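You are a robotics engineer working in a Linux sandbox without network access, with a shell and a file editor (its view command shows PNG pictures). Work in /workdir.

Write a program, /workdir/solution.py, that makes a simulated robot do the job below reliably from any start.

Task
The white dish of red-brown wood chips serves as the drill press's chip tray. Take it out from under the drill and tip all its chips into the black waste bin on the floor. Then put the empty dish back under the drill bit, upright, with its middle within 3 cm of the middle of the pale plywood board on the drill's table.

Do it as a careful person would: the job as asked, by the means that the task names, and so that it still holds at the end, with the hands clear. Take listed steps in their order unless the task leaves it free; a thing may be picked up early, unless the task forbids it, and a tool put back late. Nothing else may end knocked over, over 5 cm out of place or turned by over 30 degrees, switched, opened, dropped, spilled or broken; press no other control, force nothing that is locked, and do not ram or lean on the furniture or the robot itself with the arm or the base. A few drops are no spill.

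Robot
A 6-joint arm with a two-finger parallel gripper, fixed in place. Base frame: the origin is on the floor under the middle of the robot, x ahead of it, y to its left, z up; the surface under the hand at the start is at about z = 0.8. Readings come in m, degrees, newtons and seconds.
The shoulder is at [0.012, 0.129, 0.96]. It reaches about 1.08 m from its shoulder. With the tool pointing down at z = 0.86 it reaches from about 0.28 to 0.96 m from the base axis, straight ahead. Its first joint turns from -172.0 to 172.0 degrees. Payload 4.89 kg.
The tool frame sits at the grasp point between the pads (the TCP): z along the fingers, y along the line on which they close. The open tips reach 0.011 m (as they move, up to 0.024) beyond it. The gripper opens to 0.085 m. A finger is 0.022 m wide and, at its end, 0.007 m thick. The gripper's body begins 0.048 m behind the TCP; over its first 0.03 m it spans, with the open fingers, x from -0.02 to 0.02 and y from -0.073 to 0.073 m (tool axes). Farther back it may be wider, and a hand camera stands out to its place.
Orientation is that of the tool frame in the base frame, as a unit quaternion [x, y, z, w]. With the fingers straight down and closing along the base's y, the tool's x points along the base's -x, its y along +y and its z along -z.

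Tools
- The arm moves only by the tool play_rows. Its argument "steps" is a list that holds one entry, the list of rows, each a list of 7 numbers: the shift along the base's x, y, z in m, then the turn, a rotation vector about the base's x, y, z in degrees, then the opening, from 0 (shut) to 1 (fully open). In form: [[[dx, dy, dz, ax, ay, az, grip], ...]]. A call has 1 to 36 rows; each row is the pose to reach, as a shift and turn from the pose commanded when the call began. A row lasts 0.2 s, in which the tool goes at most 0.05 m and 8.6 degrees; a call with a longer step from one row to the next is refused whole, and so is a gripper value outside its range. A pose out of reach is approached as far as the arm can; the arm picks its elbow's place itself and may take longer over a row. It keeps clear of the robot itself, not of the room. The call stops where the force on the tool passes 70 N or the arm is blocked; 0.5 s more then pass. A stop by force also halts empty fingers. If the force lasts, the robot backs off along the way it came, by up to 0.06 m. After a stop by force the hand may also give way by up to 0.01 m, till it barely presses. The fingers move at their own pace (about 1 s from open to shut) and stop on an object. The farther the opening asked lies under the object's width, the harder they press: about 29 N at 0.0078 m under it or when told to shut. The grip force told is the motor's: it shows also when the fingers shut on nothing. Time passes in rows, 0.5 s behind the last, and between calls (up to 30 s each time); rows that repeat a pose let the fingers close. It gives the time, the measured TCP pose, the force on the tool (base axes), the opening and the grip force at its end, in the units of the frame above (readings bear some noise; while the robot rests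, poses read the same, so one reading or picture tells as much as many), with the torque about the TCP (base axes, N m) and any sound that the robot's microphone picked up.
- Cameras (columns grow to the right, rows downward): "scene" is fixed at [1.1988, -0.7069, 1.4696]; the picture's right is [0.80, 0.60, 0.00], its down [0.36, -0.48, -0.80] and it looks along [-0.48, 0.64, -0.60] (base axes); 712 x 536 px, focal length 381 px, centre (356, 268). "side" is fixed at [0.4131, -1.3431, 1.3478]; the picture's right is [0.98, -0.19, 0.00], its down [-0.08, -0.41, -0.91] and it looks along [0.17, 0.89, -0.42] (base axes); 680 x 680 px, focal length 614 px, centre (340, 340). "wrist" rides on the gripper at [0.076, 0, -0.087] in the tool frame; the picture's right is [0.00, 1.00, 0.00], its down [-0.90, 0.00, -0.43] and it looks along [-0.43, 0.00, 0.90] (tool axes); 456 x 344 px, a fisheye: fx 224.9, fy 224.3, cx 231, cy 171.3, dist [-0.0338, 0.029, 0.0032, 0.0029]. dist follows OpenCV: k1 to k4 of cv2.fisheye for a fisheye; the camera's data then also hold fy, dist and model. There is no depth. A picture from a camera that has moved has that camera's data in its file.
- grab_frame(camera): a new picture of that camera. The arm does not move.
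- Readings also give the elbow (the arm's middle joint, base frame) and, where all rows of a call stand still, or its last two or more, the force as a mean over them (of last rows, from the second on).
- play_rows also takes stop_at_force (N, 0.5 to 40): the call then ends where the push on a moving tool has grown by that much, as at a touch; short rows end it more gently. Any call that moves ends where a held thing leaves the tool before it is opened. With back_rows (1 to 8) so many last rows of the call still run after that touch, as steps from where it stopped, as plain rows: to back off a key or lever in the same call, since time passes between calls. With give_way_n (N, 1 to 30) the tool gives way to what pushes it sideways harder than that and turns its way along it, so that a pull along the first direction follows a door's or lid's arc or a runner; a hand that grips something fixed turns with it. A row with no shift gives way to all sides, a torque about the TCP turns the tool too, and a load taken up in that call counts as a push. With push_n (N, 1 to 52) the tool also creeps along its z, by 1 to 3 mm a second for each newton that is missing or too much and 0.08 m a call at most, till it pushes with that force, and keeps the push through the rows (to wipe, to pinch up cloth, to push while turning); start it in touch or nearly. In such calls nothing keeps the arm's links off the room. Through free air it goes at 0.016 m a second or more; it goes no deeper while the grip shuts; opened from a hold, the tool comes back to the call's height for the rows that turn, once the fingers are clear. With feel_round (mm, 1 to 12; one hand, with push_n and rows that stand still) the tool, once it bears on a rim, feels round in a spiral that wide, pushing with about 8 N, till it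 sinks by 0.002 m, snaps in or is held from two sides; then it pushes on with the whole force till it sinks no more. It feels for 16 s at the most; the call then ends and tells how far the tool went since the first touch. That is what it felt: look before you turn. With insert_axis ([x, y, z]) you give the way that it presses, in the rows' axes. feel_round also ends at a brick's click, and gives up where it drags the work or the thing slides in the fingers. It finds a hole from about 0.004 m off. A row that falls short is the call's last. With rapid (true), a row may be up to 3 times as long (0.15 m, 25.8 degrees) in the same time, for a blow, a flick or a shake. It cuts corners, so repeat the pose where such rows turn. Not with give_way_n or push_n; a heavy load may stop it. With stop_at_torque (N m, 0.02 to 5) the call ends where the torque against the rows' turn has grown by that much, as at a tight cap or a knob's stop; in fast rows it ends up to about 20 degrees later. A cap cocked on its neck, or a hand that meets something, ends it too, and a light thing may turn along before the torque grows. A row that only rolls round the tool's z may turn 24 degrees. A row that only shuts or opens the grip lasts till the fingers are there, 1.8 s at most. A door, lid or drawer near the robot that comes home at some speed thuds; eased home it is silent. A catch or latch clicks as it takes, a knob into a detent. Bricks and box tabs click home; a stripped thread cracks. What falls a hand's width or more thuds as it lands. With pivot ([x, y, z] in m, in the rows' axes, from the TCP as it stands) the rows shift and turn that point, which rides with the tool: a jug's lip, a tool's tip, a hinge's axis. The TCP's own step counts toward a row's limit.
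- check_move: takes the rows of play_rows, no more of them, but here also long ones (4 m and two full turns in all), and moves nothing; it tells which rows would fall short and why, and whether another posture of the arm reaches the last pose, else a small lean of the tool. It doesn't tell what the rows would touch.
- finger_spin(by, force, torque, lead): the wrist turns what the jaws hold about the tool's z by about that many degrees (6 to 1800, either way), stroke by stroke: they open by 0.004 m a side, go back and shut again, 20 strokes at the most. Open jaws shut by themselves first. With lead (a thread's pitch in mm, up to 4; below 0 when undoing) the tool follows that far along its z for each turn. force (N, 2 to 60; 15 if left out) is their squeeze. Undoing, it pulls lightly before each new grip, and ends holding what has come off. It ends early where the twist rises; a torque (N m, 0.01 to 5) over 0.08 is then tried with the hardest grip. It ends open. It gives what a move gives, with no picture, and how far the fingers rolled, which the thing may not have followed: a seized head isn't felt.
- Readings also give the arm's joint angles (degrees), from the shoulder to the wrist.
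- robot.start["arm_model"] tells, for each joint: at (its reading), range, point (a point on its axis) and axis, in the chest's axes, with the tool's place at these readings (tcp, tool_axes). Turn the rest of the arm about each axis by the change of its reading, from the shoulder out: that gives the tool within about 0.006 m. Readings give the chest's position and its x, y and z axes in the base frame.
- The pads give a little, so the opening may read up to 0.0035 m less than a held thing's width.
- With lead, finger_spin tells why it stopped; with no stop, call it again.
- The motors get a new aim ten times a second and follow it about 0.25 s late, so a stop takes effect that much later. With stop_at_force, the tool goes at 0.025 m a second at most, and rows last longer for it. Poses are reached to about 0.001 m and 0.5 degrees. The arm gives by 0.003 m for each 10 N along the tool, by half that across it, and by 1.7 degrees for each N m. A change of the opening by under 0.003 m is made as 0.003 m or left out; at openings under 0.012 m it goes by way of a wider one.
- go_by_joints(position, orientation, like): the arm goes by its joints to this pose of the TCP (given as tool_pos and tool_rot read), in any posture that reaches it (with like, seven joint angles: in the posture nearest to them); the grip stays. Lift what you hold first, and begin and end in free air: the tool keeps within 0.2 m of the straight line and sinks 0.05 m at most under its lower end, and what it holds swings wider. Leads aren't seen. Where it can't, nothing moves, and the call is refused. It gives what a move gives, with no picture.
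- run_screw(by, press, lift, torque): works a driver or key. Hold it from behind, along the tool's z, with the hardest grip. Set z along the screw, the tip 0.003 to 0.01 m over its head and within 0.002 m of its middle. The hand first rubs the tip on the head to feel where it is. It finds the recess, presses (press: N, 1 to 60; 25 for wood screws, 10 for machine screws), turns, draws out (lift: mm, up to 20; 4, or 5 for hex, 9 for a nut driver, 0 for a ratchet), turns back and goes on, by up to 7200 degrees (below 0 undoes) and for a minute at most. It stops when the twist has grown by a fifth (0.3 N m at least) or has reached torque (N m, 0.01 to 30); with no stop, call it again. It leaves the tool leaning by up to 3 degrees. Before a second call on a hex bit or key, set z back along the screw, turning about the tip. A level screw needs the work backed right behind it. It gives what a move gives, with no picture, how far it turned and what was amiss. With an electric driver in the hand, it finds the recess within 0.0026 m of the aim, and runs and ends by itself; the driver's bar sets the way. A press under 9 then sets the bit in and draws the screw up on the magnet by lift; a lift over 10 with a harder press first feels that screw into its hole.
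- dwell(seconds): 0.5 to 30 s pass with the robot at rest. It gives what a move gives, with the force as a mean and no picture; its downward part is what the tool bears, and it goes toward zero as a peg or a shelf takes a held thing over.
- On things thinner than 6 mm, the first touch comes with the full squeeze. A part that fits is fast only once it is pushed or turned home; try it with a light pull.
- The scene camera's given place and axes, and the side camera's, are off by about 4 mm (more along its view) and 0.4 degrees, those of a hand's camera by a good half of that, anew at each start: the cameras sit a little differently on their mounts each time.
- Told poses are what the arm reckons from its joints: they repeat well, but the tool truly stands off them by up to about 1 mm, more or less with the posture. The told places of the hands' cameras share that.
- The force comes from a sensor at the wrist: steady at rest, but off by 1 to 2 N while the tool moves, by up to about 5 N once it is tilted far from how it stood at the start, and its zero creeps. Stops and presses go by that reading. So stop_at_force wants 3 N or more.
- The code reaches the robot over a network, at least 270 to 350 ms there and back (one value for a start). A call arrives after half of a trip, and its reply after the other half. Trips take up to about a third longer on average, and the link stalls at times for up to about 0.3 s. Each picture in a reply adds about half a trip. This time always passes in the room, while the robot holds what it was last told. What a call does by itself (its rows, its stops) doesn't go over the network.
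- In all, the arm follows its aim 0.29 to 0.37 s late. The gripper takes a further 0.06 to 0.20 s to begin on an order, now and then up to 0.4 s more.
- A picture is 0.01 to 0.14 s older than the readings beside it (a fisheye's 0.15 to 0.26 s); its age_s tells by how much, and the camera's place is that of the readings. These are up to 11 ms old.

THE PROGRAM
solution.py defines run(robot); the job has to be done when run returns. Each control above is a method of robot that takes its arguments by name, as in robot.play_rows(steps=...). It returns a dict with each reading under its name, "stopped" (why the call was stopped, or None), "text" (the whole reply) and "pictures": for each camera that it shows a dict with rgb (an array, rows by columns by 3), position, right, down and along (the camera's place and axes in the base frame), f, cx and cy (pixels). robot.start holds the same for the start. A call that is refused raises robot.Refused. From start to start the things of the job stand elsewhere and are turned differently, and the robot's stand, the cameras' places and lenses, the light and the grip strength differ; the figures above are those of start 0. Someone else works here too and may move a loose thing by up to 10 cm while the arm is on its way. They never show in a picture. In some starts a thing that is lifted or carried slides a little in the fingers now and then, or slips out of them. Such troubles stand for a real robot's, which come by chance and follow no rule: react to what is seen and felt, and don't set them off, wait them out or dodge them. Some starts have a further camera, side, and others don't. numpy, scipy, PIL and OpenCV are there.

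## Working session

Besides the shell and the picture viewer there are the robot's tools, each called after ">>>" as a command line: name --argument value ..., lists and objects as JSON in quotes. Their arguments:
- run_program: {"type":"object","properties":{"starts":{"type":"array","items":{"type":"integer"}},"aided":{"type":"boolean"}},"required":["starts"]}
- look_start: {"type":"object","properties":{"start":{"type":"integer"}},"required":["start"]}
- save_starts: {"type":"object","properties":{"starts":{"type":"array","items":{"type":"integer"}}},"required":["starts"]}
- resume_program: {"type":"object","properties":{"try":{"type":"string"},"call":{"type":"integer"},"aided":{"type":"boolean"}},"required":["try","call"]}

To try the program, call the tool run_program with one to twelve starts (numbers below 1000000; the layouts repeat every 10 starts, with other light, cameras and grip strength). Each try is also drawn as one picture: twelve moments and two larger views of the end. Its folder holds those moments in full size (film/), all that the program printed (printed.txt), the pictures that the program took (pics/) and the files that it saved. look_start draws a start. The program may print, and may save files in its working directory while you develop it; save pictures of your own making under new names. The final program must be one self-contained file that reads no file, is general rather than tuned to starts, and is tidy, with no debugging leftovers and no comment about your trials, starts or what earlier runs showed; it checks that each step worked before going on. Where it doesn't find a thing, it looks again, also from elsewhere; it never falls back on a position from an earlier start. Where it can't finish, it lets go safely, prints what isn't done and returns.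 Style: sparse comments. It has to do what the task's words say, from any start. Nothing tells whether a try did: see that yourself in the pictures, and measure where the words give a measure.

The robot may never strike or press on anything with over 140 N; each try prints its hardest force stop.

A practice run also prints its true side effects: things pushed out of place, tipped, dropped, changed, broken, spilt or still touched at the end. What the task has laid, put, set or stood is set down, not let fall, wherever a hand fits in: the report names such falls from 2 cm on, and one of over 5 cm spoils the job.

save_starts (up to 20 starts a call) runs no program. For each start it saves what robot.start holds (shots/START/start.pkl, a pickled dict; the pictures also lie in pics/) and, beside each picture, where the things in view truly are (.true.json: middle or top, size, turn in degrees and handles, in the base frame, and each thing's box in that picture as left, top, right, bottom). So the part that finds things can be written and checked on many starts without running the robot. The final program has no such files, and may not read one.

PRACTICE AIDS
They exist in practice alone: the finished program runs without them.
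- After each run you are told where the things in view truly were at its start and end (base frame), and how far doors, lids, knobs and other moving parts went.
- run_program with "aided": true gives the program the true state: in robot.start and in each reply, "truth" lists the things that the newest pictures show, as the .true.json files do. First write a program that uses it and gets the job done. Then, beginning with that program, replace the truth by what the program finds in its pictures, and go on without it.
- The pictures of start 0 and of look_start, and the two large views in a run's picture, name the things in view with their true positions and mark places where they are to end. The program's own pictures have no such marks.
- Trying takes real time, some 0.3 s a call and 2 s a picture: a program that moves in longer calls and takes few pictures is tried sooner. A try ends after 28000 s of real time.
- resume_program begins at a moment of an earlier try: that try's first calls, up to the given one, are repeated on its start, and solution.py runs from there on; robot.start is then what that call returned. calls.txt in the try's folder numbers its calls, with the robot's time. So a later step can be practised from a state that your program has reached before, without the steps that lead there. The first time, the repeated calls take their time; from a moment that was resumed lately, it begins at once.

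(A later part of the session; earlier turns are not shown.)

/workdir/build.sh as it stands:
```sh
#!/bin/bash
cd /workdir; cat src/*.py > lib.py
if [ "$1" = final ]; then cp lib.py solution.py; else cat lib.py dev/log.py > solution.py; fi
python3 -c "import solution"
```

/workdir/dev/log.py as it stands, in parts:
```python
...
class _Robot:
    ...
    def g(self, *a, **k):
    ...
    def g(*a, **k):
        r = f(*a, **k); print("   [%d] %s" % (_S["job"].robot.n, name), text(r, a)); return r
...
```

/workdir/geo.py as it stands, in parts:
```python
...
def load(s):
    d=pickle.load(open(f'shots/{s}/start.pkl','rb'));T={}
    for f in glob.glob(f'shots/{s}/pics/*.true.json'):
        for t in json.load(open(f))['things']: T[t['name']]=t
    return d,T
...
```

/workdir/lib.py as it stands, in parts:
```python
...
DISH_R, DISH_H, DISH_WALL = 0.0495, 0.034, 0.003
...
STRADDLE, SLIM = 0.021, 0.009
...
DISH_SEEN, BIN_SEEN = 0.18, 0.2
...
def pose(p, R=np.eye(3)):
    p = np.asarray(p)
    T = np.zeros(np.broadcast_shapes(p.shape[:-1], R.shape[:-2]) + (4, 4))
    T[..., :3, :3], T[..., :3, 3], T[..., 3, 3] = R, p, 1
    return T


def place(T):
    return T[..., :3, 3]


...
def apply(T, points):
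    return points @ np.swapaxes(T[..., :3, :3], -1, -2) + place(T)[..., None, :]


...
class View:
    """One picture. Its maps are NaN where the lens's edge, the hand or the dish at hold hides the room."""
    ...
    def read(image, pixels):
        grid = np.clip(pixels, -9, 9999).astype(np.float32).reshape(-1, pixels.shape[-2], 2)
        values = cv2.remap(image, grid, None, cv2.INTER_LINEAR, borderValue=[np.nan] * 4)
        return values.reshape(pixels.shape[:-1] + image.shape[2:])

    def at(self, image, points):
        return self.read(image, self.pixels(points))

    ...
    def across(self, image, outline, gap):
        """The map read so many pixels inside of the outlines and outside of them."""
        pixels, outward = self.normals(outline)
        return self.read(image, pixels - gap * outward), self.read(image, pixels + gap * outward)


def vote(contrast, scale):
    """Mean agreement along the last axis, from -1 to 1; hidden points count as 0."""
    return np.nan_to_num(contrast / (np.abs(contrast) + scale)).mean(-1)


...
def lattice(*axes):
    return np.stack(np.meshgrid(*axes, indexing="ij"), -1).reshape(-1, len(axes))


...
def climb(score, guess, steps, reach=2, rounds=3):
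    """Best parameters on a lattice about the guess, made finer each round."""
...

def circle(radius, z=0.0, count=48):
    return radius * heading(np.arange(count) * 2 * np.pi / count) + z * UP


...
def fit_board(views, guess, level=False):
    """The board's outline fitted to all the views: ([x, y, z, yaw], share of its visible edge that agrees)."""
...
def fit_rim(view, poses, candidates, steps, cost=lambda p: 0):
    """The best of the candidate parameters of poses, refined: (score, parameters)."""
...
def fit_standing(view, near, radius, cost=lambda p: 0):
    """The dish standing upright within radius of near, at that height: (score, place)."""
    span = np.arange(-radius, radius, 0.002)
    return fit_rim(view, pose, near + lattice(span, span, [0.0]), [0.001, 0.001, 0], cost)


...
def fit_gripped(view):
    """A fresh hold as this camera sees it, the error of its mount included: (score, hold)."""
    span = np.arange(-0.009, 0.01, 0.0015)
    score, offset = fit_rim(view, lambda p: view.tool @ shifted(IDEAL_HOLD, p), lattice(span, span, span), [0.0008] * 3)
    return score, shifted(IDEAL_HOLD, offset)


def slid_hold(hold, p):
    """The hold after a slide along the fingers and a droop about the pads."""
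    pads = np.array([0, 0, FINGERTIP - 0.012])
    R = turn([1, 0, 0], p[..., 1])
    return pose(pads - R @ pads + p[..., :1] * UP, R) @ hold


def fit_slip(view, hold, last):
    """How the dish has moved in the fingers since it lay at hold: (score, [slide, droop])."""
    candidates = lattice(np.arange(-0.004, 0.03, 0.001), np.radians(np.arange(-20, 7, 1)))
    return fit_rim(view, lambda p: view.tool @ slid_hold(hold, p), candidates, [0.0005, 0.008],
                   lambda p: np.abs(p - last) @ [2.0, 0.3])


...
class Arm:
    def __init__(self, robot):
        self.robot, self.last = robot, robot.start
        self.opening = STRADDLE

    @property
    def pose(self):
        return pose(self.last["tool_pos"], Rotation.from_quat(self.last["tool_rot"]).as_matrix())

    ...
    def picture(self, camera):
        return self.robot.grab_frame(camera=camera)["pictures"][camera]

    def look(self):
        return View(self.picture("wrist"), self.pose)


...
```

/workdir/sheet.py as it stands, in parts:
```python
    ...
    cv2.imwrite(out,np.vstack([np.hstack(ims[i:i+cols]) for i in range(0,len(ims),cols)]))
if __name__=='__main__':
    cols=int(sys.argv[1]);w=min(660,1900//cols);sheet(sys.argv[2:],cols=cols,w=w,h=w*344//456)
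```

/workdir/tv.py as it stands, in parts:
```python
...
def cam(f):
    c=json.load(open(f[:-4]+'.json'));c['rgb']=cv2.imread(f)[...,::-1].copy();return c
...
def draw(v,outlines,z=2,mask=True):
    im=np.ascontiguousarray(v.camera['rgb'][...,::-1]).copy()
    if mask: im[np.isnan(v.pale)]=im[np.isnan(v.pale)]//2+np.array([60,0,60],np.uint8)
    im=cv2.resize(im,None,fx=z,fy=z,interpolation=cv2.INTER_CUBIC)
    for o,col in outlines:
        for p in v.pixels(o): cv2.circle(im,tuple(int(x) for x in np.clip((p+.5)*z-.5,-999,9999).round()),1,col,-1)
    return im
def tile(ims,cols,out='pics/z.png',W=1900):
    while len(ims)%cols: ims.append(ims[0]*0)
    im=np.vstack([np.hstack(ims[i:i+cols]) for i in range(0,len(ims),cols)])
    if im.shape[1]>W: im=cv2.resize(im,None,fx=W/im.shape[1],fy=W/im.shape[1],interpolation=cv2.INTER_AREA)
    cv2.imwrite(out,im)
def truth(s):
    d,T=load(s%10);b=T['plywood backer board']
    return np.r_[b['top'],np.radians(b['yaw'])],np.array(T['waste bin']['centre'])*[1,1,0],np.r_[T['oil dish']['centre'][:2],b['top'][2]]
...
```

View /workdir/pics/z.png

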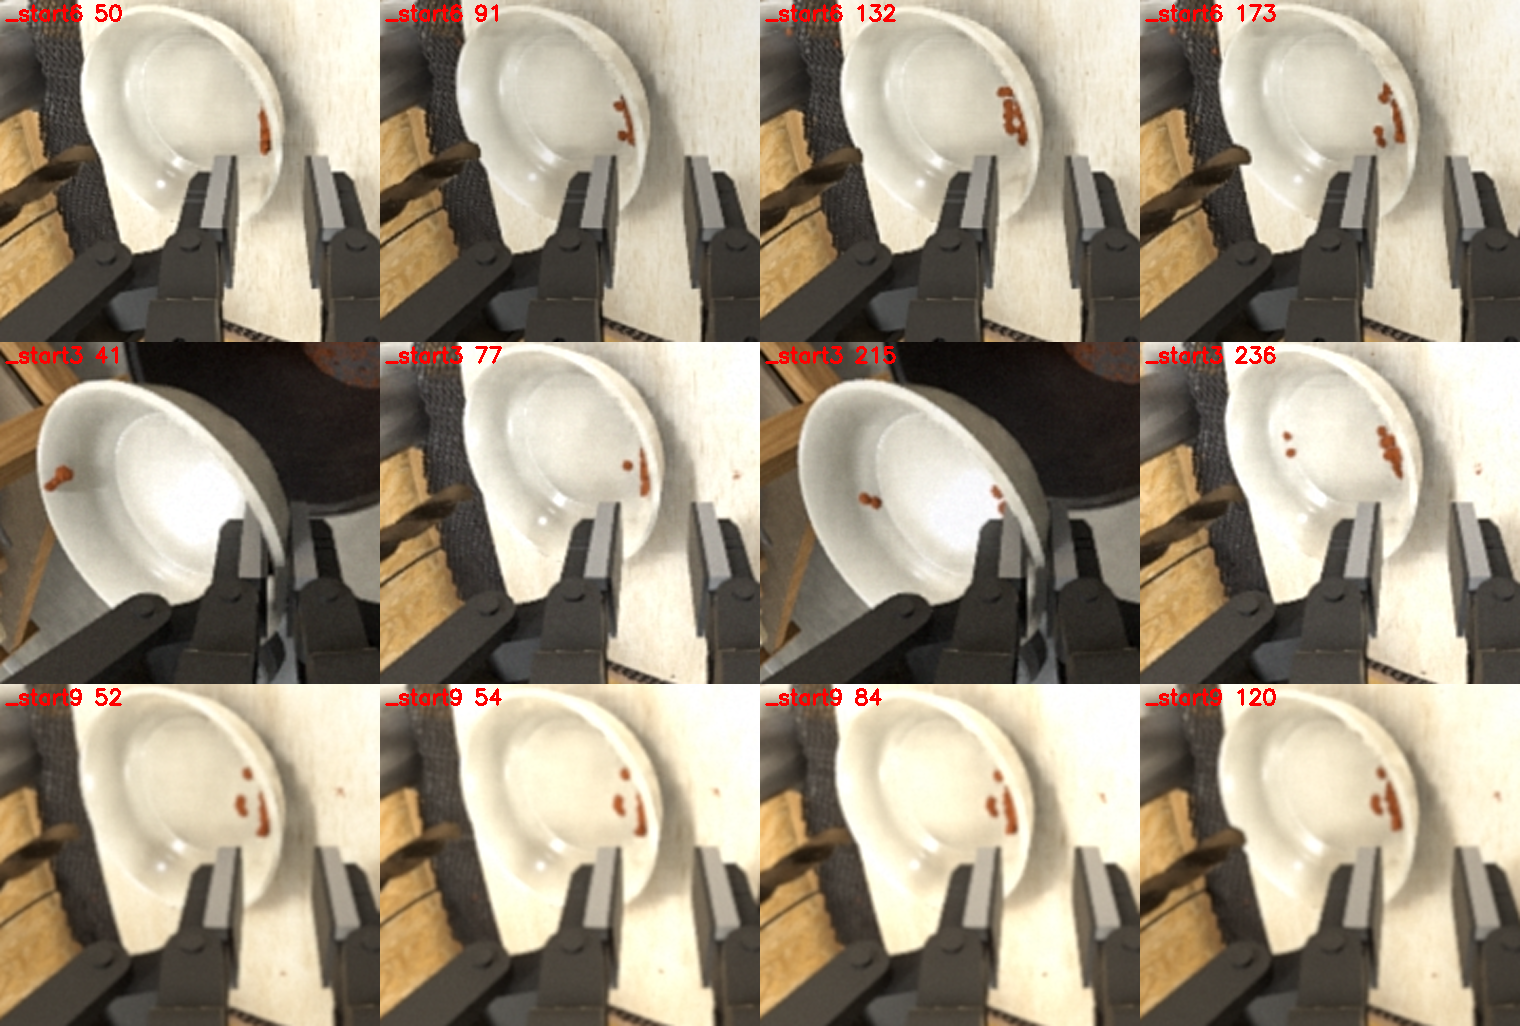

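```bash
cd /workdir && cat > slides.py <<'E'
import re,sys
for run in sys.argv[1:]:
    print('==',run);line=''
    for l in open(f'runs/{run}/printed.txt'):
        m=re.match(r'(\w+) \[(\d+)\] t=(\d+)',l)
        if m and m[1] in('lift_out',): 
            print(line);line=f'[{m[2]}] t{m[3]}:'
        elif m and m[1] in('go_to_bin','put_back','rest','set_down','recover','inspect'): line+=f' {m[1]}@{m[3]}'
        m=re.search(r'fit_slip (\S+) slide (\S+).*true rel \[\s*(\S+)\s+(\S+)\s+(\S+?)\s*\]',l)
        if m: line+=f' {float(m[5]):.0f}'
        if '70 N' in l: line+=' <70N>'
        if '!!' in l: line+=' !'+l.split()[2]
        if 'strays' in l: line+=' strays='+l.split()[-1]
    print(line)
E
python3 slides.py 009_start2 009_start11; grep -B3 -A1 "70 N" runs/009_start11/printed.txt | cut -c1-170
```

```text
== 009_start2

[17] t31: 29 29 go_to_bin@38 29 29 30 30 29 30 go_to_bin@84 29 30 30 put_back@114 30 29 29 29 set_down@134 inspect@141 strays=26
[70] t156: 30 31 go_to_bin@163 30 30 30 28 go_to_bin@197 29 30 go_to_bin@224 30 30 put_back@254 30 30 30 30 set_down@273 inspect@281 strays=12
[124] t296: 28 30 go_to_bin@304 29 33 34 33 48 put_back@345 48 !Slid rest@349 48 set_down@353
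[159] t374: 40 put_back@378 40 39 39 set_down@393 inspect@399 strays=9
[181] t414: 33 36 go_to_bin@422 38 !Slid rest@427 39 set_down@430
[201] t453: 30 30 go_to_bin@460 30 30 30 30 30 put_back@501 30 36 !Slid rest@508 40 set_down@512
[238] t535: 30 put_back@539 30 38 50 !Slid rest@549 50 set_down@551
[260] t574: 29 29 put_back@580 29 29 set_down@590 inspect@598 strays=0
== 009_start11

[18] t36: 28 28 go_to_bin@44 29 29 35 !Slid rest@56 36 set_down@61
[42] t87: 29 go_to_bin@91 29 30 29 29 30 put_back@130 29 30 29 30 36 41 set_down@159 inspect@166 strays=17
[83] t182: 29 29 go_to_bin@191 28 28 29 29 28 28 29 28 28 put_back@252 28 27 28 28 28 28 28 28 28 set_down@294 inspect@302 strays=25
[142] t318: 29 29 go_to_bin@326 29 28 29 28 29 28 put_back@373 28 28 29 28 29 28 set_down@402 inspect@410 strays=17 <70N>
[189] t427: 29 29 go_to_bin@435 36 !Slid rest@439 36 set_down@443
[209] t468: 29 31 go_to_bin@476 31 33 !Slid rest@484 37 set_down@489
[231] t513: 30 go_to_bin@517 32 36 !Slid rest@525 44 set_down@531
[251] t555: 35 go_to_bin@559 38 !Slid rest@563 39 set_down@567
[269] t593: 29 go_to_bin@597 29 28 28 28 28 put_back@640 28 29 28 28 29 29 28 28 29 set_down@682 inspect@690 strays=11
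take [181] t=410 [0.055 0.671 1.053]
   [183] fit_standing 0.51 [0.0591 0.7386 0.9835] err [3.1 3.6]
close_on [183] t=412 [0.059 0.673 1.055]
   [186] stopped in row 23: the force on the tool passed its limit at 70 N (the readings are from a [1.0, -0.1, 0.1] 0.0099 []
   slid in True [ 0.0003 -0.0011  0.0019] true rel [ -3.4 -36.2  27.1] tilt 0 foot 0.982
```

```bash
cd /workdir && python3 - <<'E'
from tv import *
ims=[]
for s in (0,3,6,7,9,11):
    d,T=load(s);c=d['pictures']['wrist'];tool=pose(d['tool_pos'],Rotation.from_quat(d['tool_rot']).as_matrix())
    v=View(c);w=d['width']/2
    pts=np.array([[x,sg*w,z] for sg in(1,-1) for x in (.011,-.011) for z in (.011,-.0265)])
    im=draw(v,[(apply(tool,pts),(0,0,255))],4,False)[640:1200,480:1380];ims.append(im);print(s,c['rgb'].shape,c['f'],c['cx'],c['cy'],d['width'],((np.array(c['position'])-place(tool))@tool[:3,:3]).round(4))
tile(ims,2)
E
```

```text
0 (344, 456, 3) 224.9 231.0 171.3 0.0851 [ 0.0768 -0.0005 -0.0884]
3 (344, 456, 3) 224.9 231.0 171.3 0.0853 [ 0.0753  0.0003 -0.0878]
6 (344, 456, 3) 224.9 231.0 171.3 0.0851 [ 0.0747 -0.0001 -0.0878]
7 (344, 456, 3) 224.9 231.0 171.3 0.0851 [ 0.0752  0.0004 -0.0877]
9 (344, 456, 3) 224.9 231.0 171.3 0.0851 [ 0.0751  0.0006 -0.0879]
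11 (344, 456, 3) 224.9 231.0 171.3 0.0853 [ 0.0758  0.0008 -0.0876]
```

View /workdir/pics/z.png

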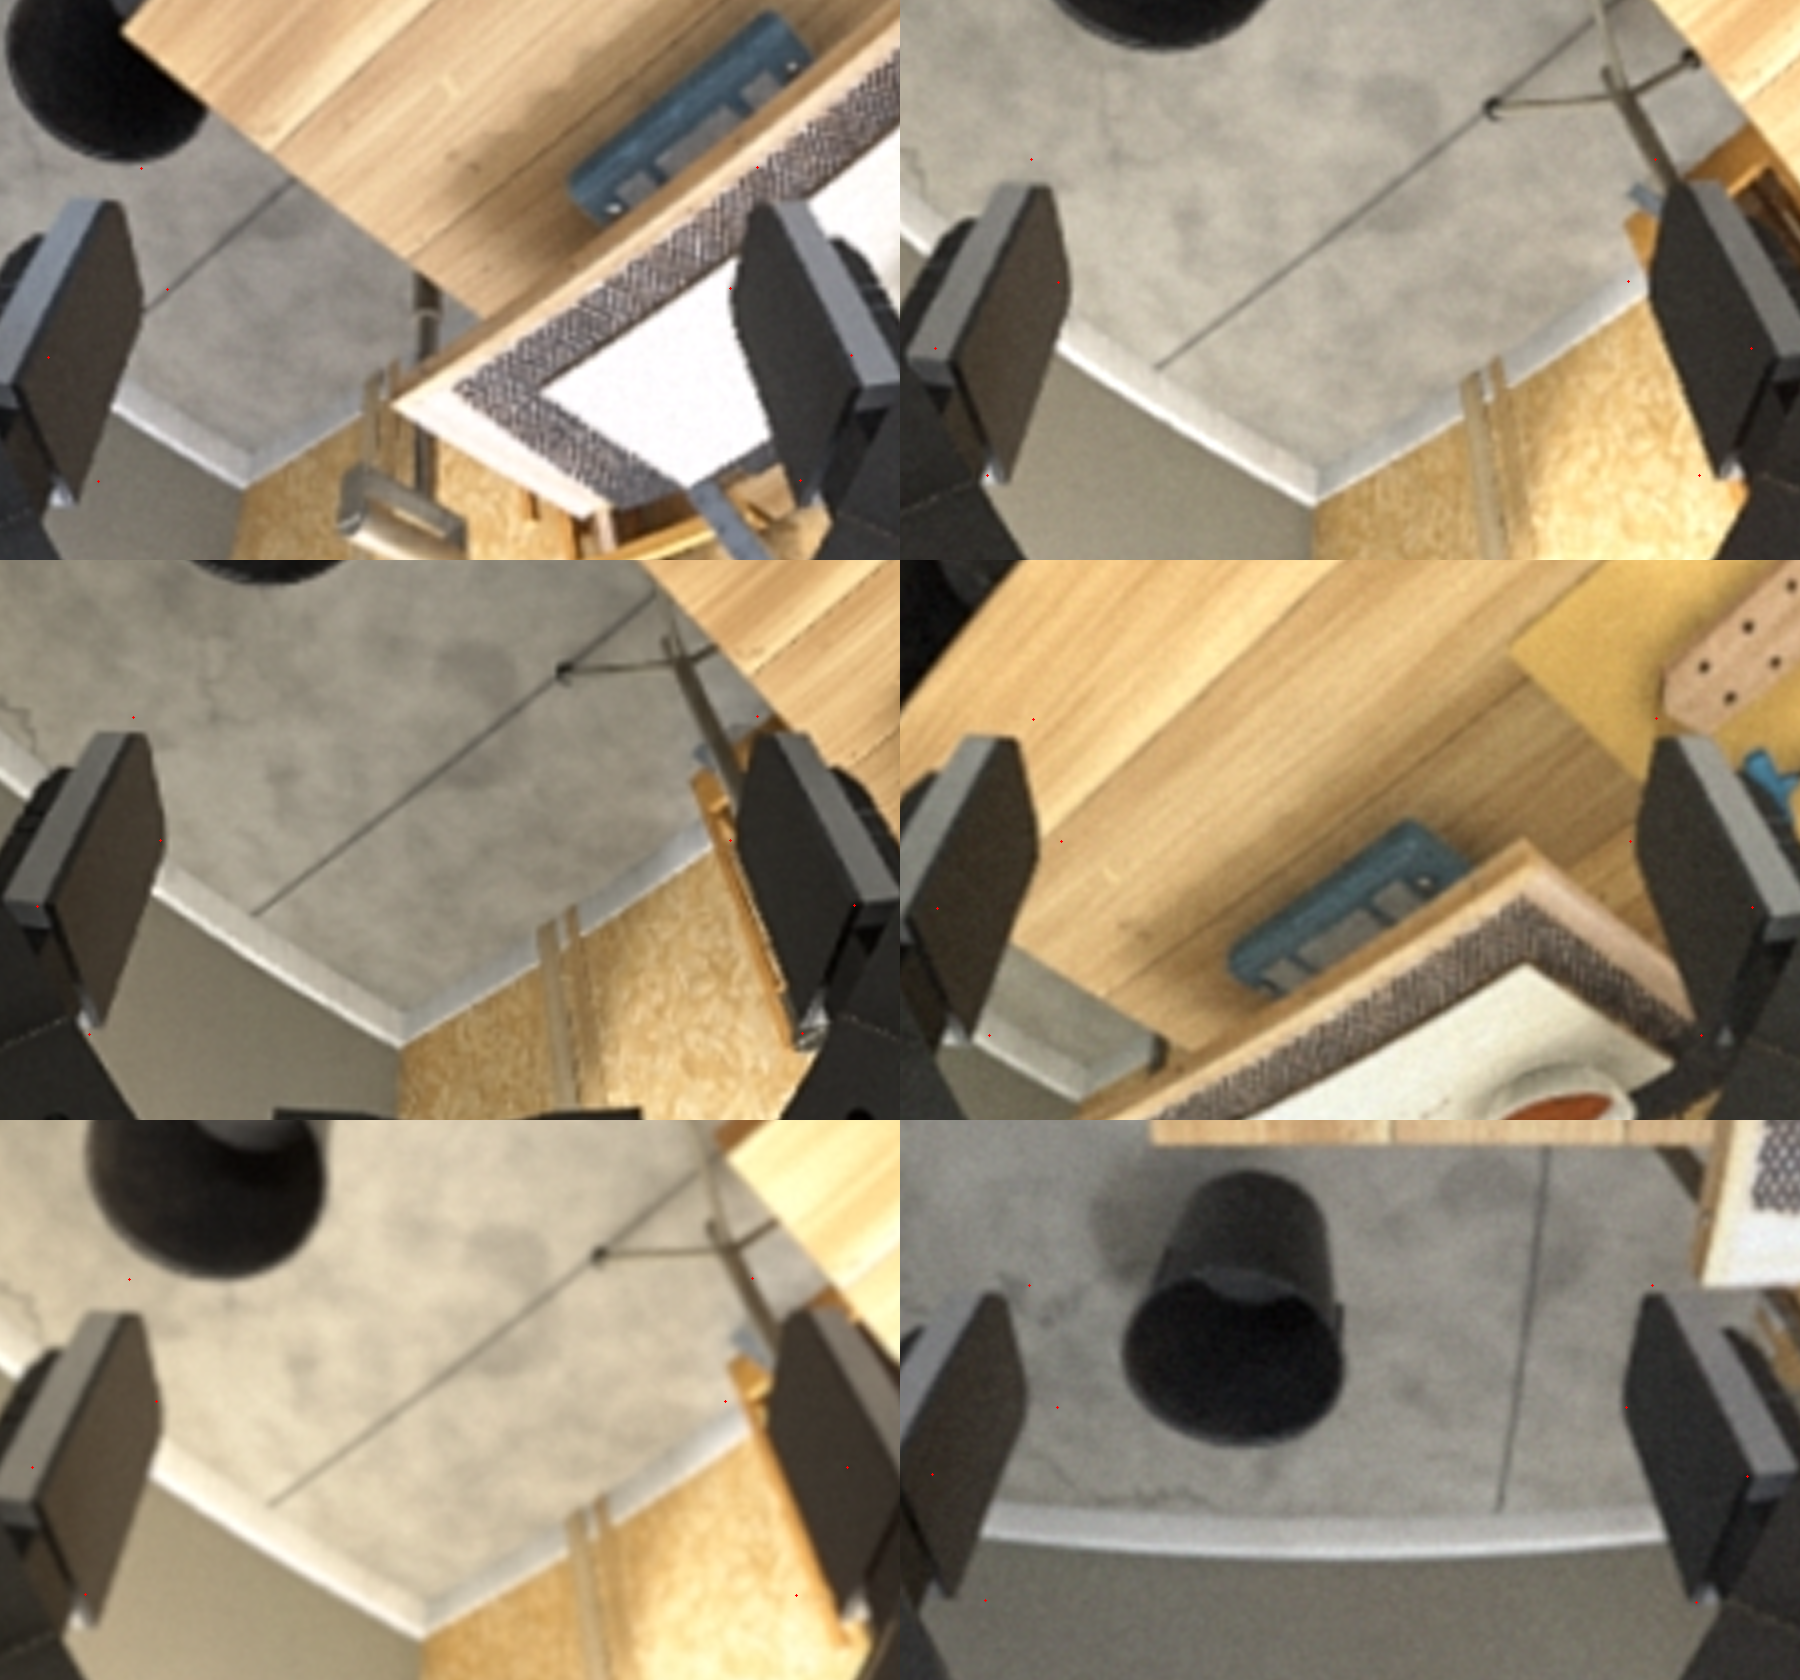

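```bash
cd /workdir && cat > t10.py <<'E'
from tv import *
def edges(w,x,t,z0,z1,g=0.0006):
    ins,outs,signed=[],[],[]
    for sg in (1,-1):
        def add(P,d,s):
            P=np.array(P);ins.append((P+d)*[1,sg,1]);outs.append((P-d)*[1,sg,1]);signed.append(s)
        for z in np.linspace(z0+.002,z1-.002,12): add([x,w,z],np.array([0,g,0]),1)
        for z in np.linspace(z0+.002,z1-.012,8): add([x,w+t,z],np.array([0,-g,0]),1)
        for y in np.linspace(.0015,t-.0015,5):
            add([x,w+y,z0],np.array([0,0,1.3*g]),1);add([x,w+y,z1],np.array([0,0,-1.3*g]),0)
    return np.array(ins),np.array(outs),np.array(signed)
def fit(v,tool,w,par):
    I,O,S=edges(w,*par)
    def score(p):
        c=v.at(v.bright,apply(tool,I-p[:,None]))-v.at(v.bright,apply(tool,O-p[:,None]))
        return vote(np.where(S,c,np.abs(c)),0.5)
    return climb(score,np.zeros(3),[.001]*3,9,4)
if __name__=='__main__':
  D=[]
  for s in range(20):
    d,T=load(s);D.append((View(d['pictures']['wrist']),pose(d['tool_pos'],Rotation.from_quat(d['tool_rot']).as_matrix()),0.0851/2))
  for par in [(.011,t,z1-L,z1) for t in(.006,.007) for L in (.034,.036,.0375) for z1 in (.006,)]:
    r=[fit(*a,par) for a in D];P=np.array([a for a,b in r])*1000;S=np.array([b for a,b in r])
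    print(par,S.mean().round(3),S.min().round(3),P.mean(0),P.std(0))
E
python3 t10.py
```

```text
(0.011, 0.006, -0.028000000000000004, 0.006) 0.465 0.439 [-2.15    0.2687  1.8125] [1.6562 1.629  1.9679]
(0.011, 0.006, -0.03, 0.006) 0.426 0.39 [-2.1313  0.275  -0.0312] [1.6712 1.6147 1.8645]
(0.011, 0.006, -0.0315, 0.006) 0.41 0.378 [-2.125  0.275 -1.375] [1.6919 1.6147 1.8222]
(0.011, 0.007, -0.028000000000000004, 0.006) 0.366 0.334 [-0.925  0.775  0.55 ] [2.8467 2.4811 2.7671]
(0.011, 0.007, -0.03, 0.006) 0.33 0.288 [-0.825   0.8    -1.2312] [2.8044 2.4563 2.764 ]
(0.011, 0.007, -0.0315, 0.006) 0.316 0.275 [-0.85    0.7813 -2.0063] [2.8371 2.4855 2.4449]
```

```bash
cd /workdir && cat > t11.py <<'E'
from t10 import *
D=[]
for s in range(0,20):
    d,T=load(s);D.append((View(d['pictures']['wrist']),pose(d['tool_pos'],Rotation.from_quat(d['tool_rot']).as_matrix()),0.0851/2))
for par,e in [((.011,t,z1-L,z1),e) for t in(.0045,.005,.0055) for L in (.031,.032,.033) for z1 in (.006,) for e in (0,.001)]:
    r=[fit(a[0],a[1],a[2]+e,par) for a in D[::2]];P=np.array([a for a,b in r])*1000;S=np.array([b for a,b in r])
    print(np.round(par,4),e,S.mean().round(3),S.min().round(3),P.mean(0),P.std(0))
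par=(.011,.005,-.026,.006);ims=[]
for v,tool,w in D[:6]:
    p,s=fit(v,tool,w,par);I,O,S=edges(w,*par)
    ims.append(draw(v,[(apply(tool,(I+O)/2-p),(0,0,255))],8,False)[1380:2000,880:1400])
tile(ims,3)
E
python3 t11.py
```

```text
[ 0.011   0.0045 -0.025   0.006 ] 0 0.442 0.417 [-2.65   -0.0375  4.7   ] [1.5225 1.3785 1.8313]
[ 0.011   0.0045 -0.025   0.006 ] 0.001 0.42 0.398 [-1.2    -0.025   3.5125] [1.5464 1.4294 1.8384]
[ 0.011   0.0045 -0.026   0.006 ] 0 0.46 0.433 [-2.6375 -0.025   3.775 ] [1.5077 1.3714 1.8395]
[ 0.011   0.0045 -0.026   0.006 ] 0.001 0.437 0.413 [-1.25   -0.025   2.4125] [1.5662 1.4294 1.885 ]
[ 0.011   0.0045 -0.027   0.006 ] 0 0.467 0.447 [-2.575  -0.0125  2.975 ] [1.5464 1.3936 1.9095]
[ 0.011   0.0045 -0.027   0.006 ] 0.001 0.453 0.428 [-1.225  -0.025   1.4875] [1.5429 1.4294 1.9344]
[ 0.011  0.005 -0.025  0.006] 0 0.46 0.434 [-2.3625 -0.      4.45  ] [1.5139 1.3784 1.8133]
[ 0.011  0.005 -0.025  0.006] 0.001 0.444 0.42 [-0.9125 -0.025   3.35  ] [1.5663 1.4294 1.9054]
[ 0.011  0.005 -0.026  0.006] 0 0.478 0.451 [-2.35   -0.0125  3.475 ] [1.5164 1.3936 1.8241]
[ 0.011  0.005 -0.026  0.006] 0.001 0.459 0.432 [-0.95   -0.025   2.1125] [1.5604 1.4294 1.9068]
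[ 0.011  0.005 -0.027  0.006] 0 0.488 0.466 [-2.2875  0.      2.7   ] [1.5412 1.3886 1.8693]
[ 0.011  0.005 -0.027  0.006] 0.001 0.476 0.448 [-0.95   -0.0125  1.175 ] [1.5774 1.4224 1.8984]
[ 0.011   0.0055 -0.025   0.006 ] 0 0.458 0.436 [-2.05  0.    4.15] [1.5494 1.4098 1.8848]
[ 0.011   0.0055 -0.025   0.006 ] 0.001 0.45 0.427 [-0.6    -0.0125  3.0875] [1.574  1.4224 1.9398]
[ 0.011   0.0055 -0.026   0.006 ] 0 0.477 0.454 [-2.05   -0.      3.1625] [1.5494 1.3784 1.8278]
[ 0.011   0.0055 -0.026   0.006 ] 0.001 0.462 0.436 [-0.675  -0.0125  1.8875] [1.5794 1.4224 1.867 ]
[ 0.011   0.0055 -0.027   0.006 ] 0 0.49 0.469 [-2.      0.0125  2.375 ] [1.5248 1.3947 1.8616]
[ 0.011   0.0055 -0.027   0.006 ] 0.001 0.48 0.453 [-0.6625 -0.0125  0.9   ] [1.5663 1.4224 1.8807]
```

View /workdir/pics/z.png

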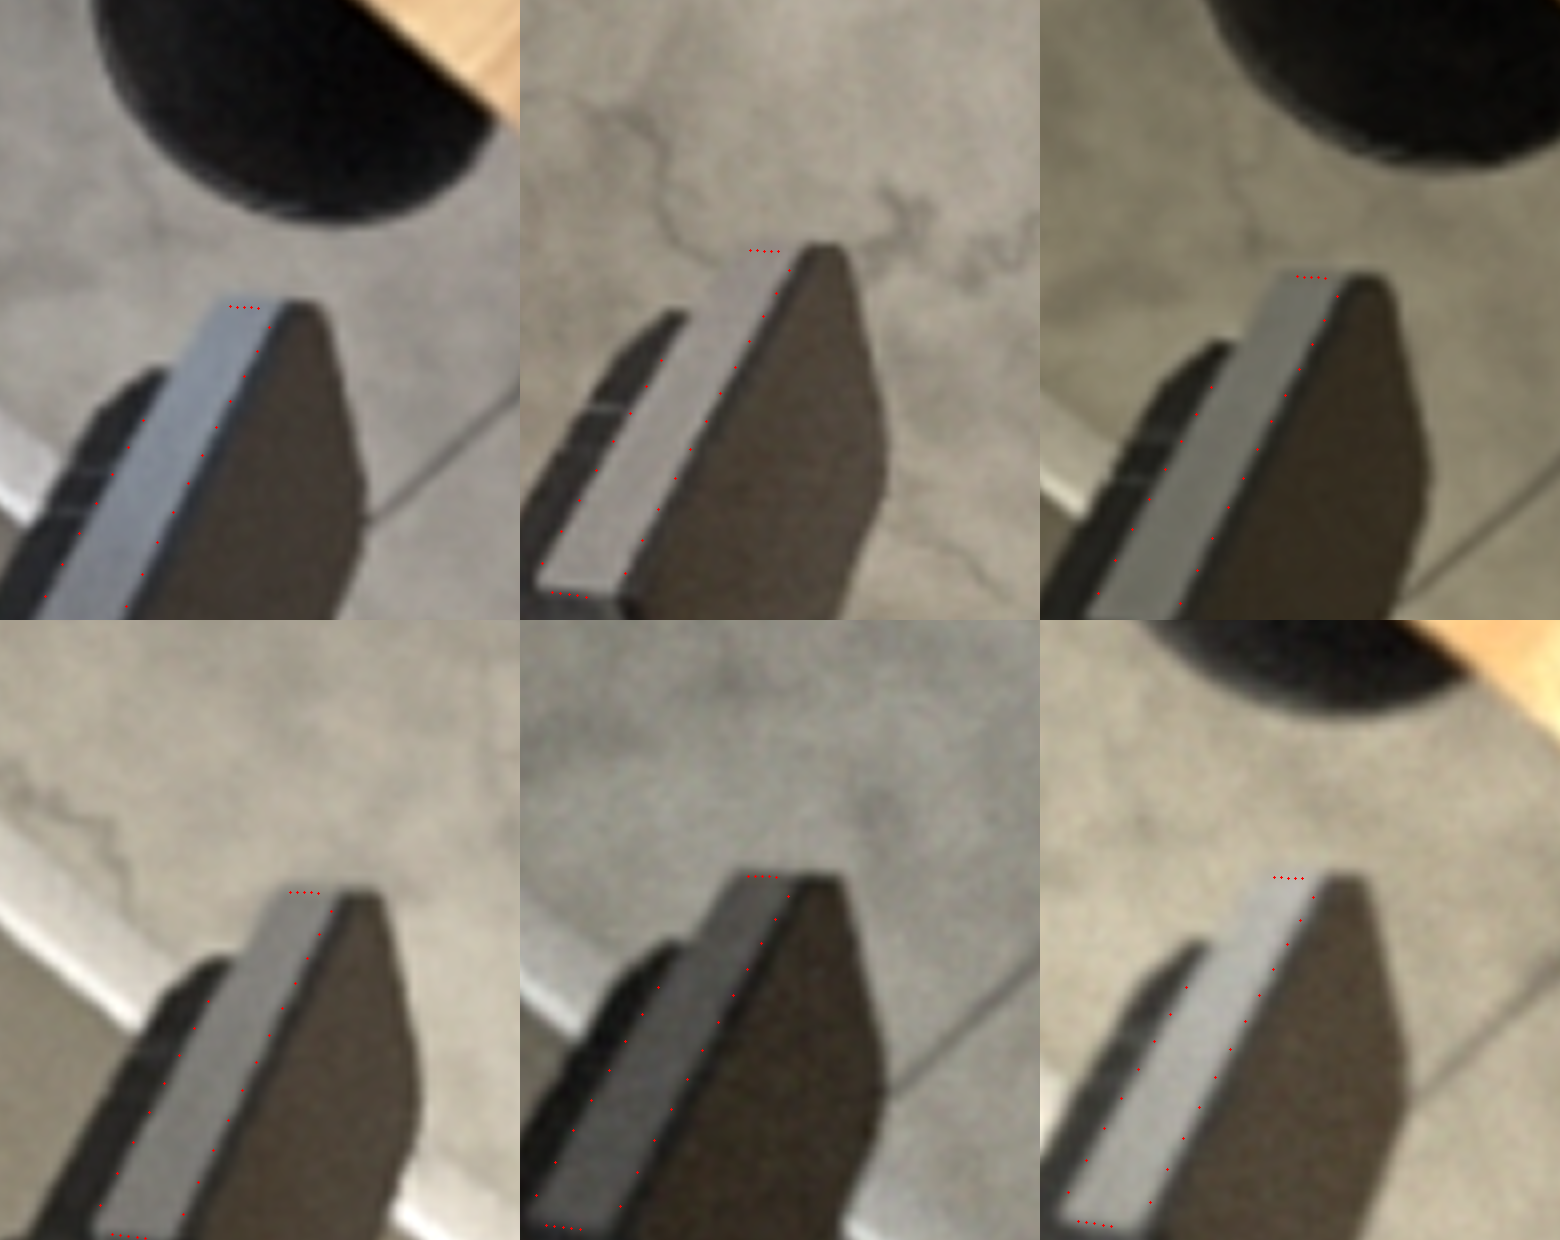

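```bash
cd /workdir && cat > t11.py <<'E'
from t10 import *
par=(.011,.0055,-.028,.006);rows=[]
for run in ['008_start0','008_start1','009_start2','009_start3','009_start6','009_start7','009_start9','009_start11']:
    s=int(run.split('start')[1]);d,T=load(s);tool=pose(d['tool_pos'],Rotation.from_quat(d['tool_rot']).as_matrix())
    p,sc=fit(View(d['pictures']['wrist']),tool,.0851/2+.001,par)
    rec=pickle.load(open(f'runs/{run}/rec.pkl','rb'));fs=[f for f in sorted(glob.glob(f'runs/{run}/pics/*.png')) if '/000_' not in f]
    W=[(r,f) for r,f in zip(rec,fs) if r['camera']=='wrist']
    bv=[x for x in W if x[0]['tag']=='find_board'][-2:];tv_=[x for x in W if x[0]['tag']=='take'];g=[x for x in W if x[0]['tag']=='close_on'][0]
    tv_=[x for x in tv_ if x[0]['n']<g[0]['n']][-1]
    tb,tn,td=truth(s);out=[]
    for m in (0*p,p):
        def V(x):
            c=cam(x[1]);c['position']=np.array(c['position'])+x[0]['tool'][:3,:3]@m;return View(c,x[0]['tool'])
        b,a=fit_board([V(x) for x in bv],tb);sc2,at=fit_standing(V(tv_),np.r_[td[:2],b[2]],.02)
        R=tv_[0]['tool'][:3,:3]
        hg=fit_gripped(V(g))[1];tr=(np.array(g[0]['truth']['oil dish']['centre'])-place(g[0]['tool']))@g[0]['tool'][:3,:3]
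        out+=[(b[:3]-tb[:3])*1000,(at-td)@R*1000,(apply(hg,np.array([[0,0,.017]]))[0]-tr)*1000]
    rows.append(out);print(run,(p*1000).round(1),round(sc,2),*[o.round(1) for o in out])
rows=np.array(rows);print(rows.mean(0).round(2));print(rows.std(0).round(2))
E
python3 t11.py
```

```text
008_start0 [-0.4  1.8  3.6] 0.48 [2.3 2.7 2.7] [-0.9 -1.  -2.5] [-1.2 -2.7  0.7] [ 1.7  2.7 -1.4] [-1.4  0.6  1.2] [-1.5 -0.5  3.6]
008_start1 [-2.1  1.9  1.2] 0.48 [2.9 3.3 0.2] [ 3.5 -1.2  0.4] [ 3.3 -0.  -2. ] [ 0.7  2.  -1.6] [1.  1.1 1.3] [0.7 0.7 1.9]
009_start2 [ 0.  -0.5  1. ] 0.49 [2.5 2.1 0.1] [ 0.5 -0.8  0.3] [ 0.5 -1.5  0.7] [ 3.   2.6 -0.6] [ 0.2 -0.9  1.1] [ 0.5 -2.   1.7]
009_start3 [ 0.9 -2.4 -0.5] 0.47 [ 1.4  0.9 -2.9] [0.2 2.  2.3] [-1.   0.4  4.5] [ 3.6  1.6 -1.7] [ 0.7 -0.5  2.2] [-0.1 -2.   4.1]
009_start6 [ 1.  -0.8 -2.5] 0.5 [ 3.4  2.3 -4. ] [ 0.9 -0.1  4.4] [0.3 0.5 3.2] [ 4.   1.5 -1.4] [ 1.2 -0.5  1.8] [ 1.4 -0.2  0.7]
009_start7 [-2.1  1.   2.4] 0.48 [ 6.3 -0.1  2.7] [ 3.7 -1.3 -2.3] [ 2.9 -1.3 -2. ] [4.6 1.2 0.1] [ 1.2 -0.2 -0.1] [ 0.7 -1.   1.3]
009_start9 [-1.6 -3.5  5.2] 0.45 [-0.2 -1.9  4. ] [ 2.9  2.4 -5.6] [ 2.1  0.9 -2.1] [2.3 2.9 0.3] [ 1.1 -0.8  0.1] [ 0.8 -1.4  1. ]
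009_start11 [-3.5  2.4  2.3] 0.45 [3.5 6.5 1.6] [ 3.  -4.7  0.5] [ 3.2 -5.4  1. ] [ 0.   4.7 -1.1] [-0.5 -2.3  2.2] [-0.3 -3.   3.2]
[[ 2.77  1.97  0.53]
 [ 1.72 -0.58 -0.31]
 [ 1.25 -1.14  0.5 ]
 [ 2.49  2.42 -0.93]
 [ 0.44 -0.43  1.23]
 [ 0.26 -1.18  2.18]]
[[1.75 2.32 2.63]
 [1.64 2.08 2.91]
 [1.73 1.97 2.31]
 [1.5  1.05 0.73]
 [0.89 0.95 0.81]
 [0.82 1.11 1.19]]
```

```bash
cd /workdir && python3 - <<'E'
def sub(f,a,b,n=1):
    s=open(f).read();assert s.count(a)>=1,(f,a);open(f,'w').write(s.replace(a,b) if n==0 else s.replace(a,b,n))
V='src/b_vision.py';A='src/d_arm.py'
sub(V,'''def circle(radius''','''def fit_mount(view, tool, opening):
    """How far the hand camera sits off its told place, in the tool frame, from the pale sides of the two pads."""
    near, far, heel, tip = opening / 2 + 0.001, opening / 2 + 0.0065, -0.029, 0.005
    sides = [([near, heel + 0.002], [near, tip - 0.002], [1, 0], 12),
             ([far, heel + 0.002], [far, tip - 0.012], [-1, 0], 8),
             ([near + 0.0015, heel], [far - 0.0015, heel], [0, 1.3], 6)]
    edge = np.concatenate([np.linspace([0.011, *a], [0.011, *b], n) for a, b, _, n in sides])
    inward = 0.0006 * np.concatenate([[[0, *way]] * n for _, _, way, n in sides])
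    inside, outside = (np.r_[points, points * [1, -1, 1]] for points in (edge + inward, edge - inward))

    def score(p):
        pad, beside = (view.at(view.bright, apply(tool, points - p[:, None])) for points in (inside, outside))
        return vote(pad - beside, 0.5)

    offset, agreement = climb(score, np.zeros(3), [0.001] * 3, 9, 4)
    return offset if agreement > 0.25 else np.zeros(3)


def circle(radius''')
sub(A,'''        self.opening = STRADDLE
''','''        self.opening = STRADDLE
        self.mount = fit_mount(View(robot.start["pictures"]["wrist"]), self.pose, robot.start["width"])
''')
sub(A,'''        return View(self.picture("wrist"), self.pose)''','''        camera = self.picture("wrist")
        return View({**camera, "position": camera["position"] + self.pose[:3, :3] @ self.mount}, self.pose)''')
E
./build.sh; cat > t12.py <<'E'
from tv import *
import lib
def mount_of(run):
    c=cam(f'runs/{run}/pics/000_wrist.png');d,T=load(int(run.split('start')[1])%10)
    return fit_mount(View(c),pose(d['tool_pos'],Rotation.from_quat(d['tool_rot']).as_matrix()),.0851)
def grips(run):
    m=mount_of(run);rec=pickle.load(open(f'runs/{run}/rec.pkl','rb'));fs=[f for f in sorted(glob.glob(f'runs/{run}/pics/*.png')) if '/000_' not in f];G=[]
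    for r,f in zip(rec,fs):
        if r['camera']!='wrist' or 'oil dish' not in r['truth']: continue
        if r['tag']=='close_on': G.append([])
        elif r['hold'] is None: continue
        c=cam(f);c['position']=np.array(c['position'])+r['tool'][:3,:3]@m
        r['view']=View(c,r['tool']);r['rel']=(np.array(r['truth']['oil dish']['centre'])-place(r['tool']))@r['tool'][:3,:3];r['run']=run;G[-1].append(r)
    return G
RUNS=['008_start0','008_start1','009_start2','009_start3','009_start6','009_start7','009_start9','009_start11']
def centre(H): return apply(H,np.array([[0,0,.017]]))[0]
if __name__=='__main__':
    print([(mount_of(r)*1000).round(1) for r in RUNS])
    bad=[];E=[]
    for run in RUNS:
        for g in grips(run):
            sc,H=fit_gripped(g[0]['view']);last=np.zeros(2)
            for r in g[1:]:
                sc,p=fit_slip(r['view'],H,last)
                if sc>DISH_SEEN: last=p
                e=(centre(slid_hold(H,last))-centre(H)-(r['rel']-g[0]['rel']))[2]*1000;E.append((e,sc))
                if abs(e)>3.2: bad.append((abs(e),r,H,p,e,sc))
    E=np.array(E);print(len(E),E[:,0].mean(),E[:,0].std(),np.percentile(E[:,0],[0,1,5,95,99,100]),np.percentile(E[:,1],[0,1,5,50]))
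    bad.sort(key=lambda b:-b[0]);ims=[]
    for _,r,H,p,e,sc in bad[::max(1,len(bad)//8)][:8]:
        v=r['view'];im=draw(v,[(apply(v.tool@slid_hold(H,p),circle(DISH_R,DISH_H-.001,64)),(0,0,255)),(apply(v.tool@H,circle(DISH_R,DISH_H-.001,64)),(0,200,0))],3,False)[360:840,270:740].copy()
        cv2.putText(im,'%s %d e%.1f s%.2f'%(r['run'][4:],r['n'],e,sc),(5,20),0,.7,(0,0,255),2);ims.append(im)
    tile(ims,4)
E
time python3 t12.py
```

```text
[array([-0.4,  1.8,  2.6]), array([-2.1,  1.9,  0.2]), array([-0.1, -0.6,  0.1]), array([ 0.8, -2.4, -1.2]), array([ 1.1, -0.8, -3.6]), array([-2.1,  1. ,  1.4]), array([-1.6, -3.5,  4.2]), array([0., 0., 0.])]
383 -0.4729119550168973 1.875763512306599 [-7.0796 -5.3102 -3.7527  2.1213  3.3597  9.5712] [0.0867 0.129  0.1989 0.3614]
real	0m45.359s
user	0m43.949s
sys	0m1.465s
```

View /workdir/pics/z.png

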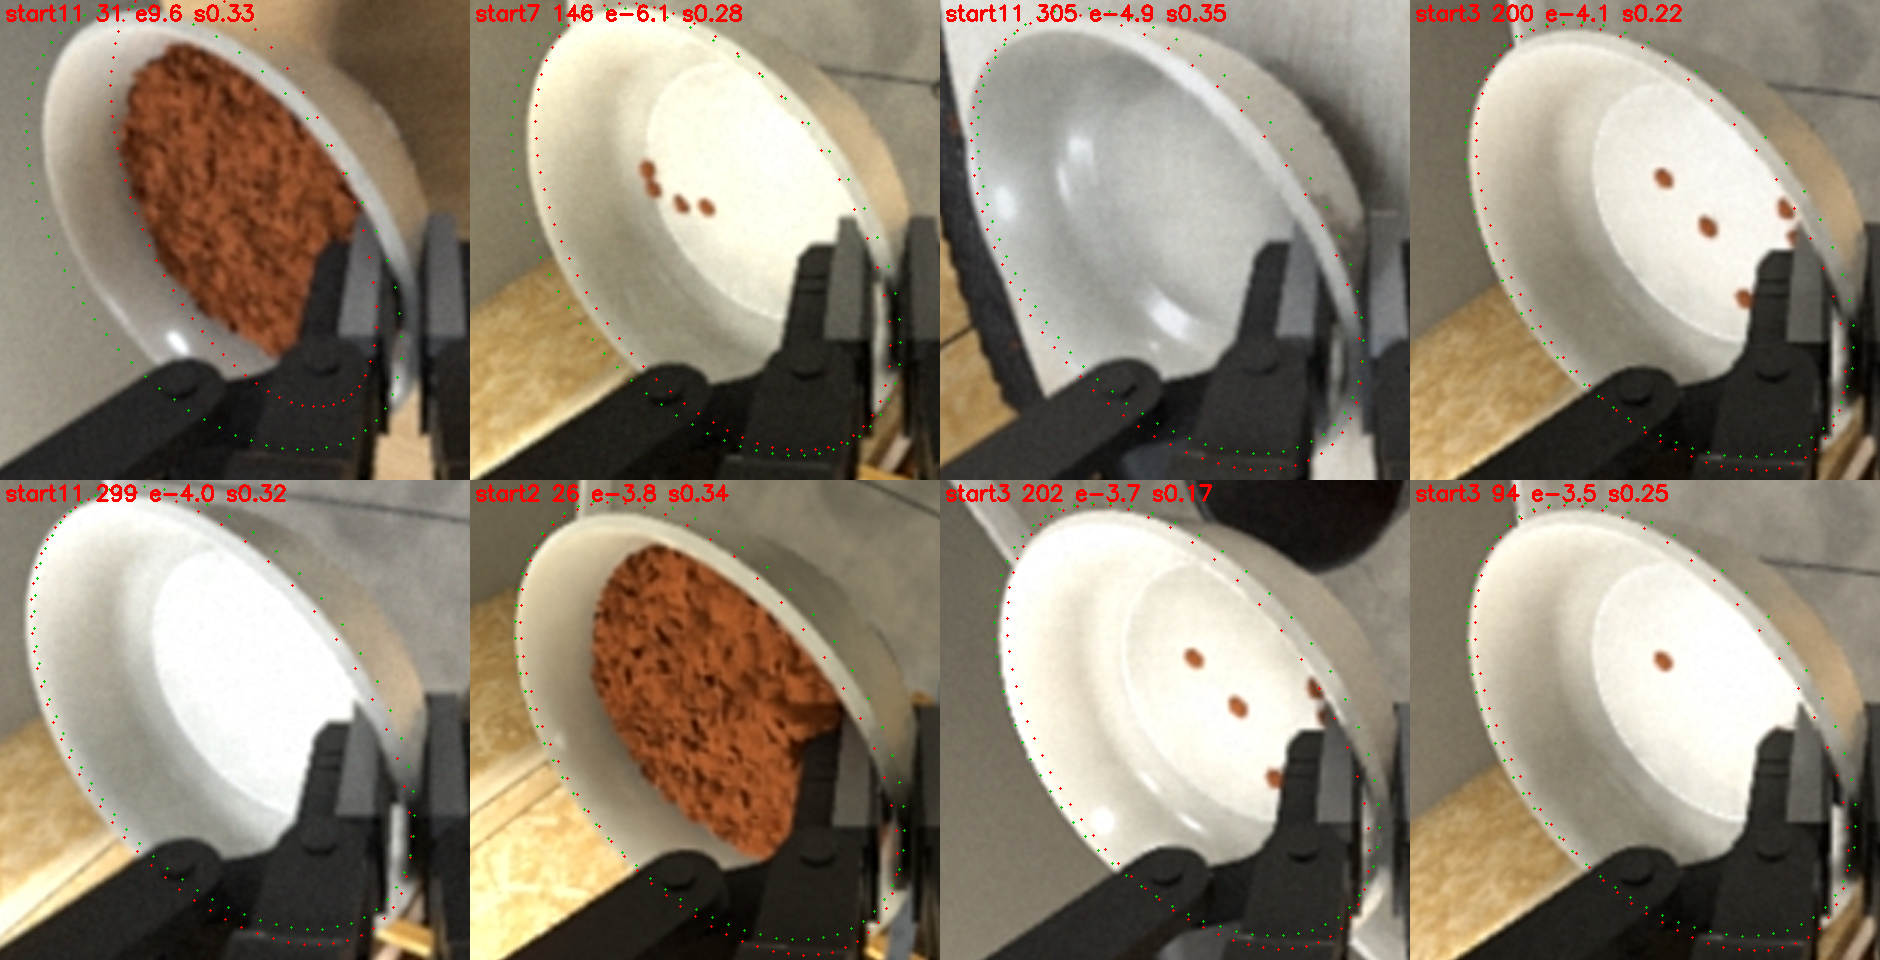

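```bash
cd /workdir && sed -i 's/load(int(run.split(.start.)\[1\])%10)/load(int(run.split("start")[1]))/' t12.py && cat > t13.py <<'E'
from t12 import *
import sys
G=[g for run in RUNS for g in grips(run)]
def make(R,wall,hz,sc_o,w_in,gapmul,neg):
    def rs(view,T,gap):
        gap=gap*gapmul
        outer_edge = apply(T, circle(R, DISH_H - hz, 64));inner_edge = apply(T, circle(R - wall, DISH_H, 64))
        near = ((outer_edge - outer_edge.mean(-2, keepdims=True)) * (view.position - outer_edge)).sum(-1) > 0
        rim, beyond = view.across(view.layers, outer_edge, gap);within, lip = view.across(view.layers, inner_edge, gap)
        step = uniform_filter1d(np.nan_to_num(rim - beyond), 3, axis=-2, mode="wrap")
        outline = np.maximum(step[..., 0], -neg * step[..., 0]) + np.maximum(-step[..., 1], 0)
        stray = np.maximum(rim[..., 2], beyond[..., 2]);stray = np.nan_to_num(np.where(near, stray, np.maximum(stray, within[..., 2])))
        inside = (lip - within)[..., 0] * np.where(near, 1, 1 - stray)
        return vote(outline * (1 - stray), sc_o) + w_in*vote(inside, 0.15) - stray.mean(-1)
    return rs
def ev(name,rs,cost,sub=2):
    lib.rim_score=rs;E=[];O=[]
    for g in G:
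        s0,H=fit_gripped(g[0]['view']);last=np.zeros(2);O.append(np.r_[(centre(H)-g[0]['rel'])*1000,s0])
        for r in g[1::sub]:
            v=r['view'];cand=lattice(np.arange(-0.002,0.03,0.001),np.radians(np.arange(-8,6,1)))
            sc,p=fit_rim(v,lambda p:v.tool@slid_hold(H,p),cand,[0.0005,0.008],lambda p:np.abs(p[:,0]-last[0])*cost[0]+np.abs(p[:,1])*cost[1])
            if sc>.15: last=p
            E.append(((centre(slid_hold(H,last))-centre(H)-(r['rel']-g[0]['rel']))[2]*1000,sc,last[1]))
    E=np.array(E);O=np.array(O);print(name,E[:,0].mean().round(2),E[:,0].std().round(2),np.percentile(E[:,0],[0,2,98,100]).round(1),'sc',np.percentile(E[:,1],[0,5,50]).round(2),'droop',np.degrees(np.percentile(E[:,2],[0,100])).round(1),'grip',O.mean(0).round(2),O.std(0).round(2),flush=True)
V={'base':((.0495,.003,.001,.15,1,1,.6),(2,.3)),'droop':((.0495,.003,.001,.15,1,1,.6),(2,1.5)),'R50':((.0502,.003,.001,.15,1,1,.6),(2,1)),'R49':((.0488,.003,.001,.15,1,1,.6),(2,1)),
'noin':((.0495,.003,.001,.15,.4,1,.6),(2,1)),'sc3':((.0495,.003,.001,.3,.5,1,.6),(2,1)),'hz':((.0495,.003,.002,.15,1,1,.6),(2,1)),'wall':((.0495,.004,.001,.15,1,1,.6),(2,1))}
if __name__=='__main__':
    for k in list(V)[int(sys.argv[1])::2]: ev(k,make(*V[k][0]),V[k][1])
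E
(OMP_NUM_THREADS=1 python3 t13.py 0 & OMP_NUM_THREADS=1 python3 t13.py 1; wait)
```

```text
Still running in the background as job /tmp/bash_jobs.1000/94fb74b4503a (pid 3139).
```

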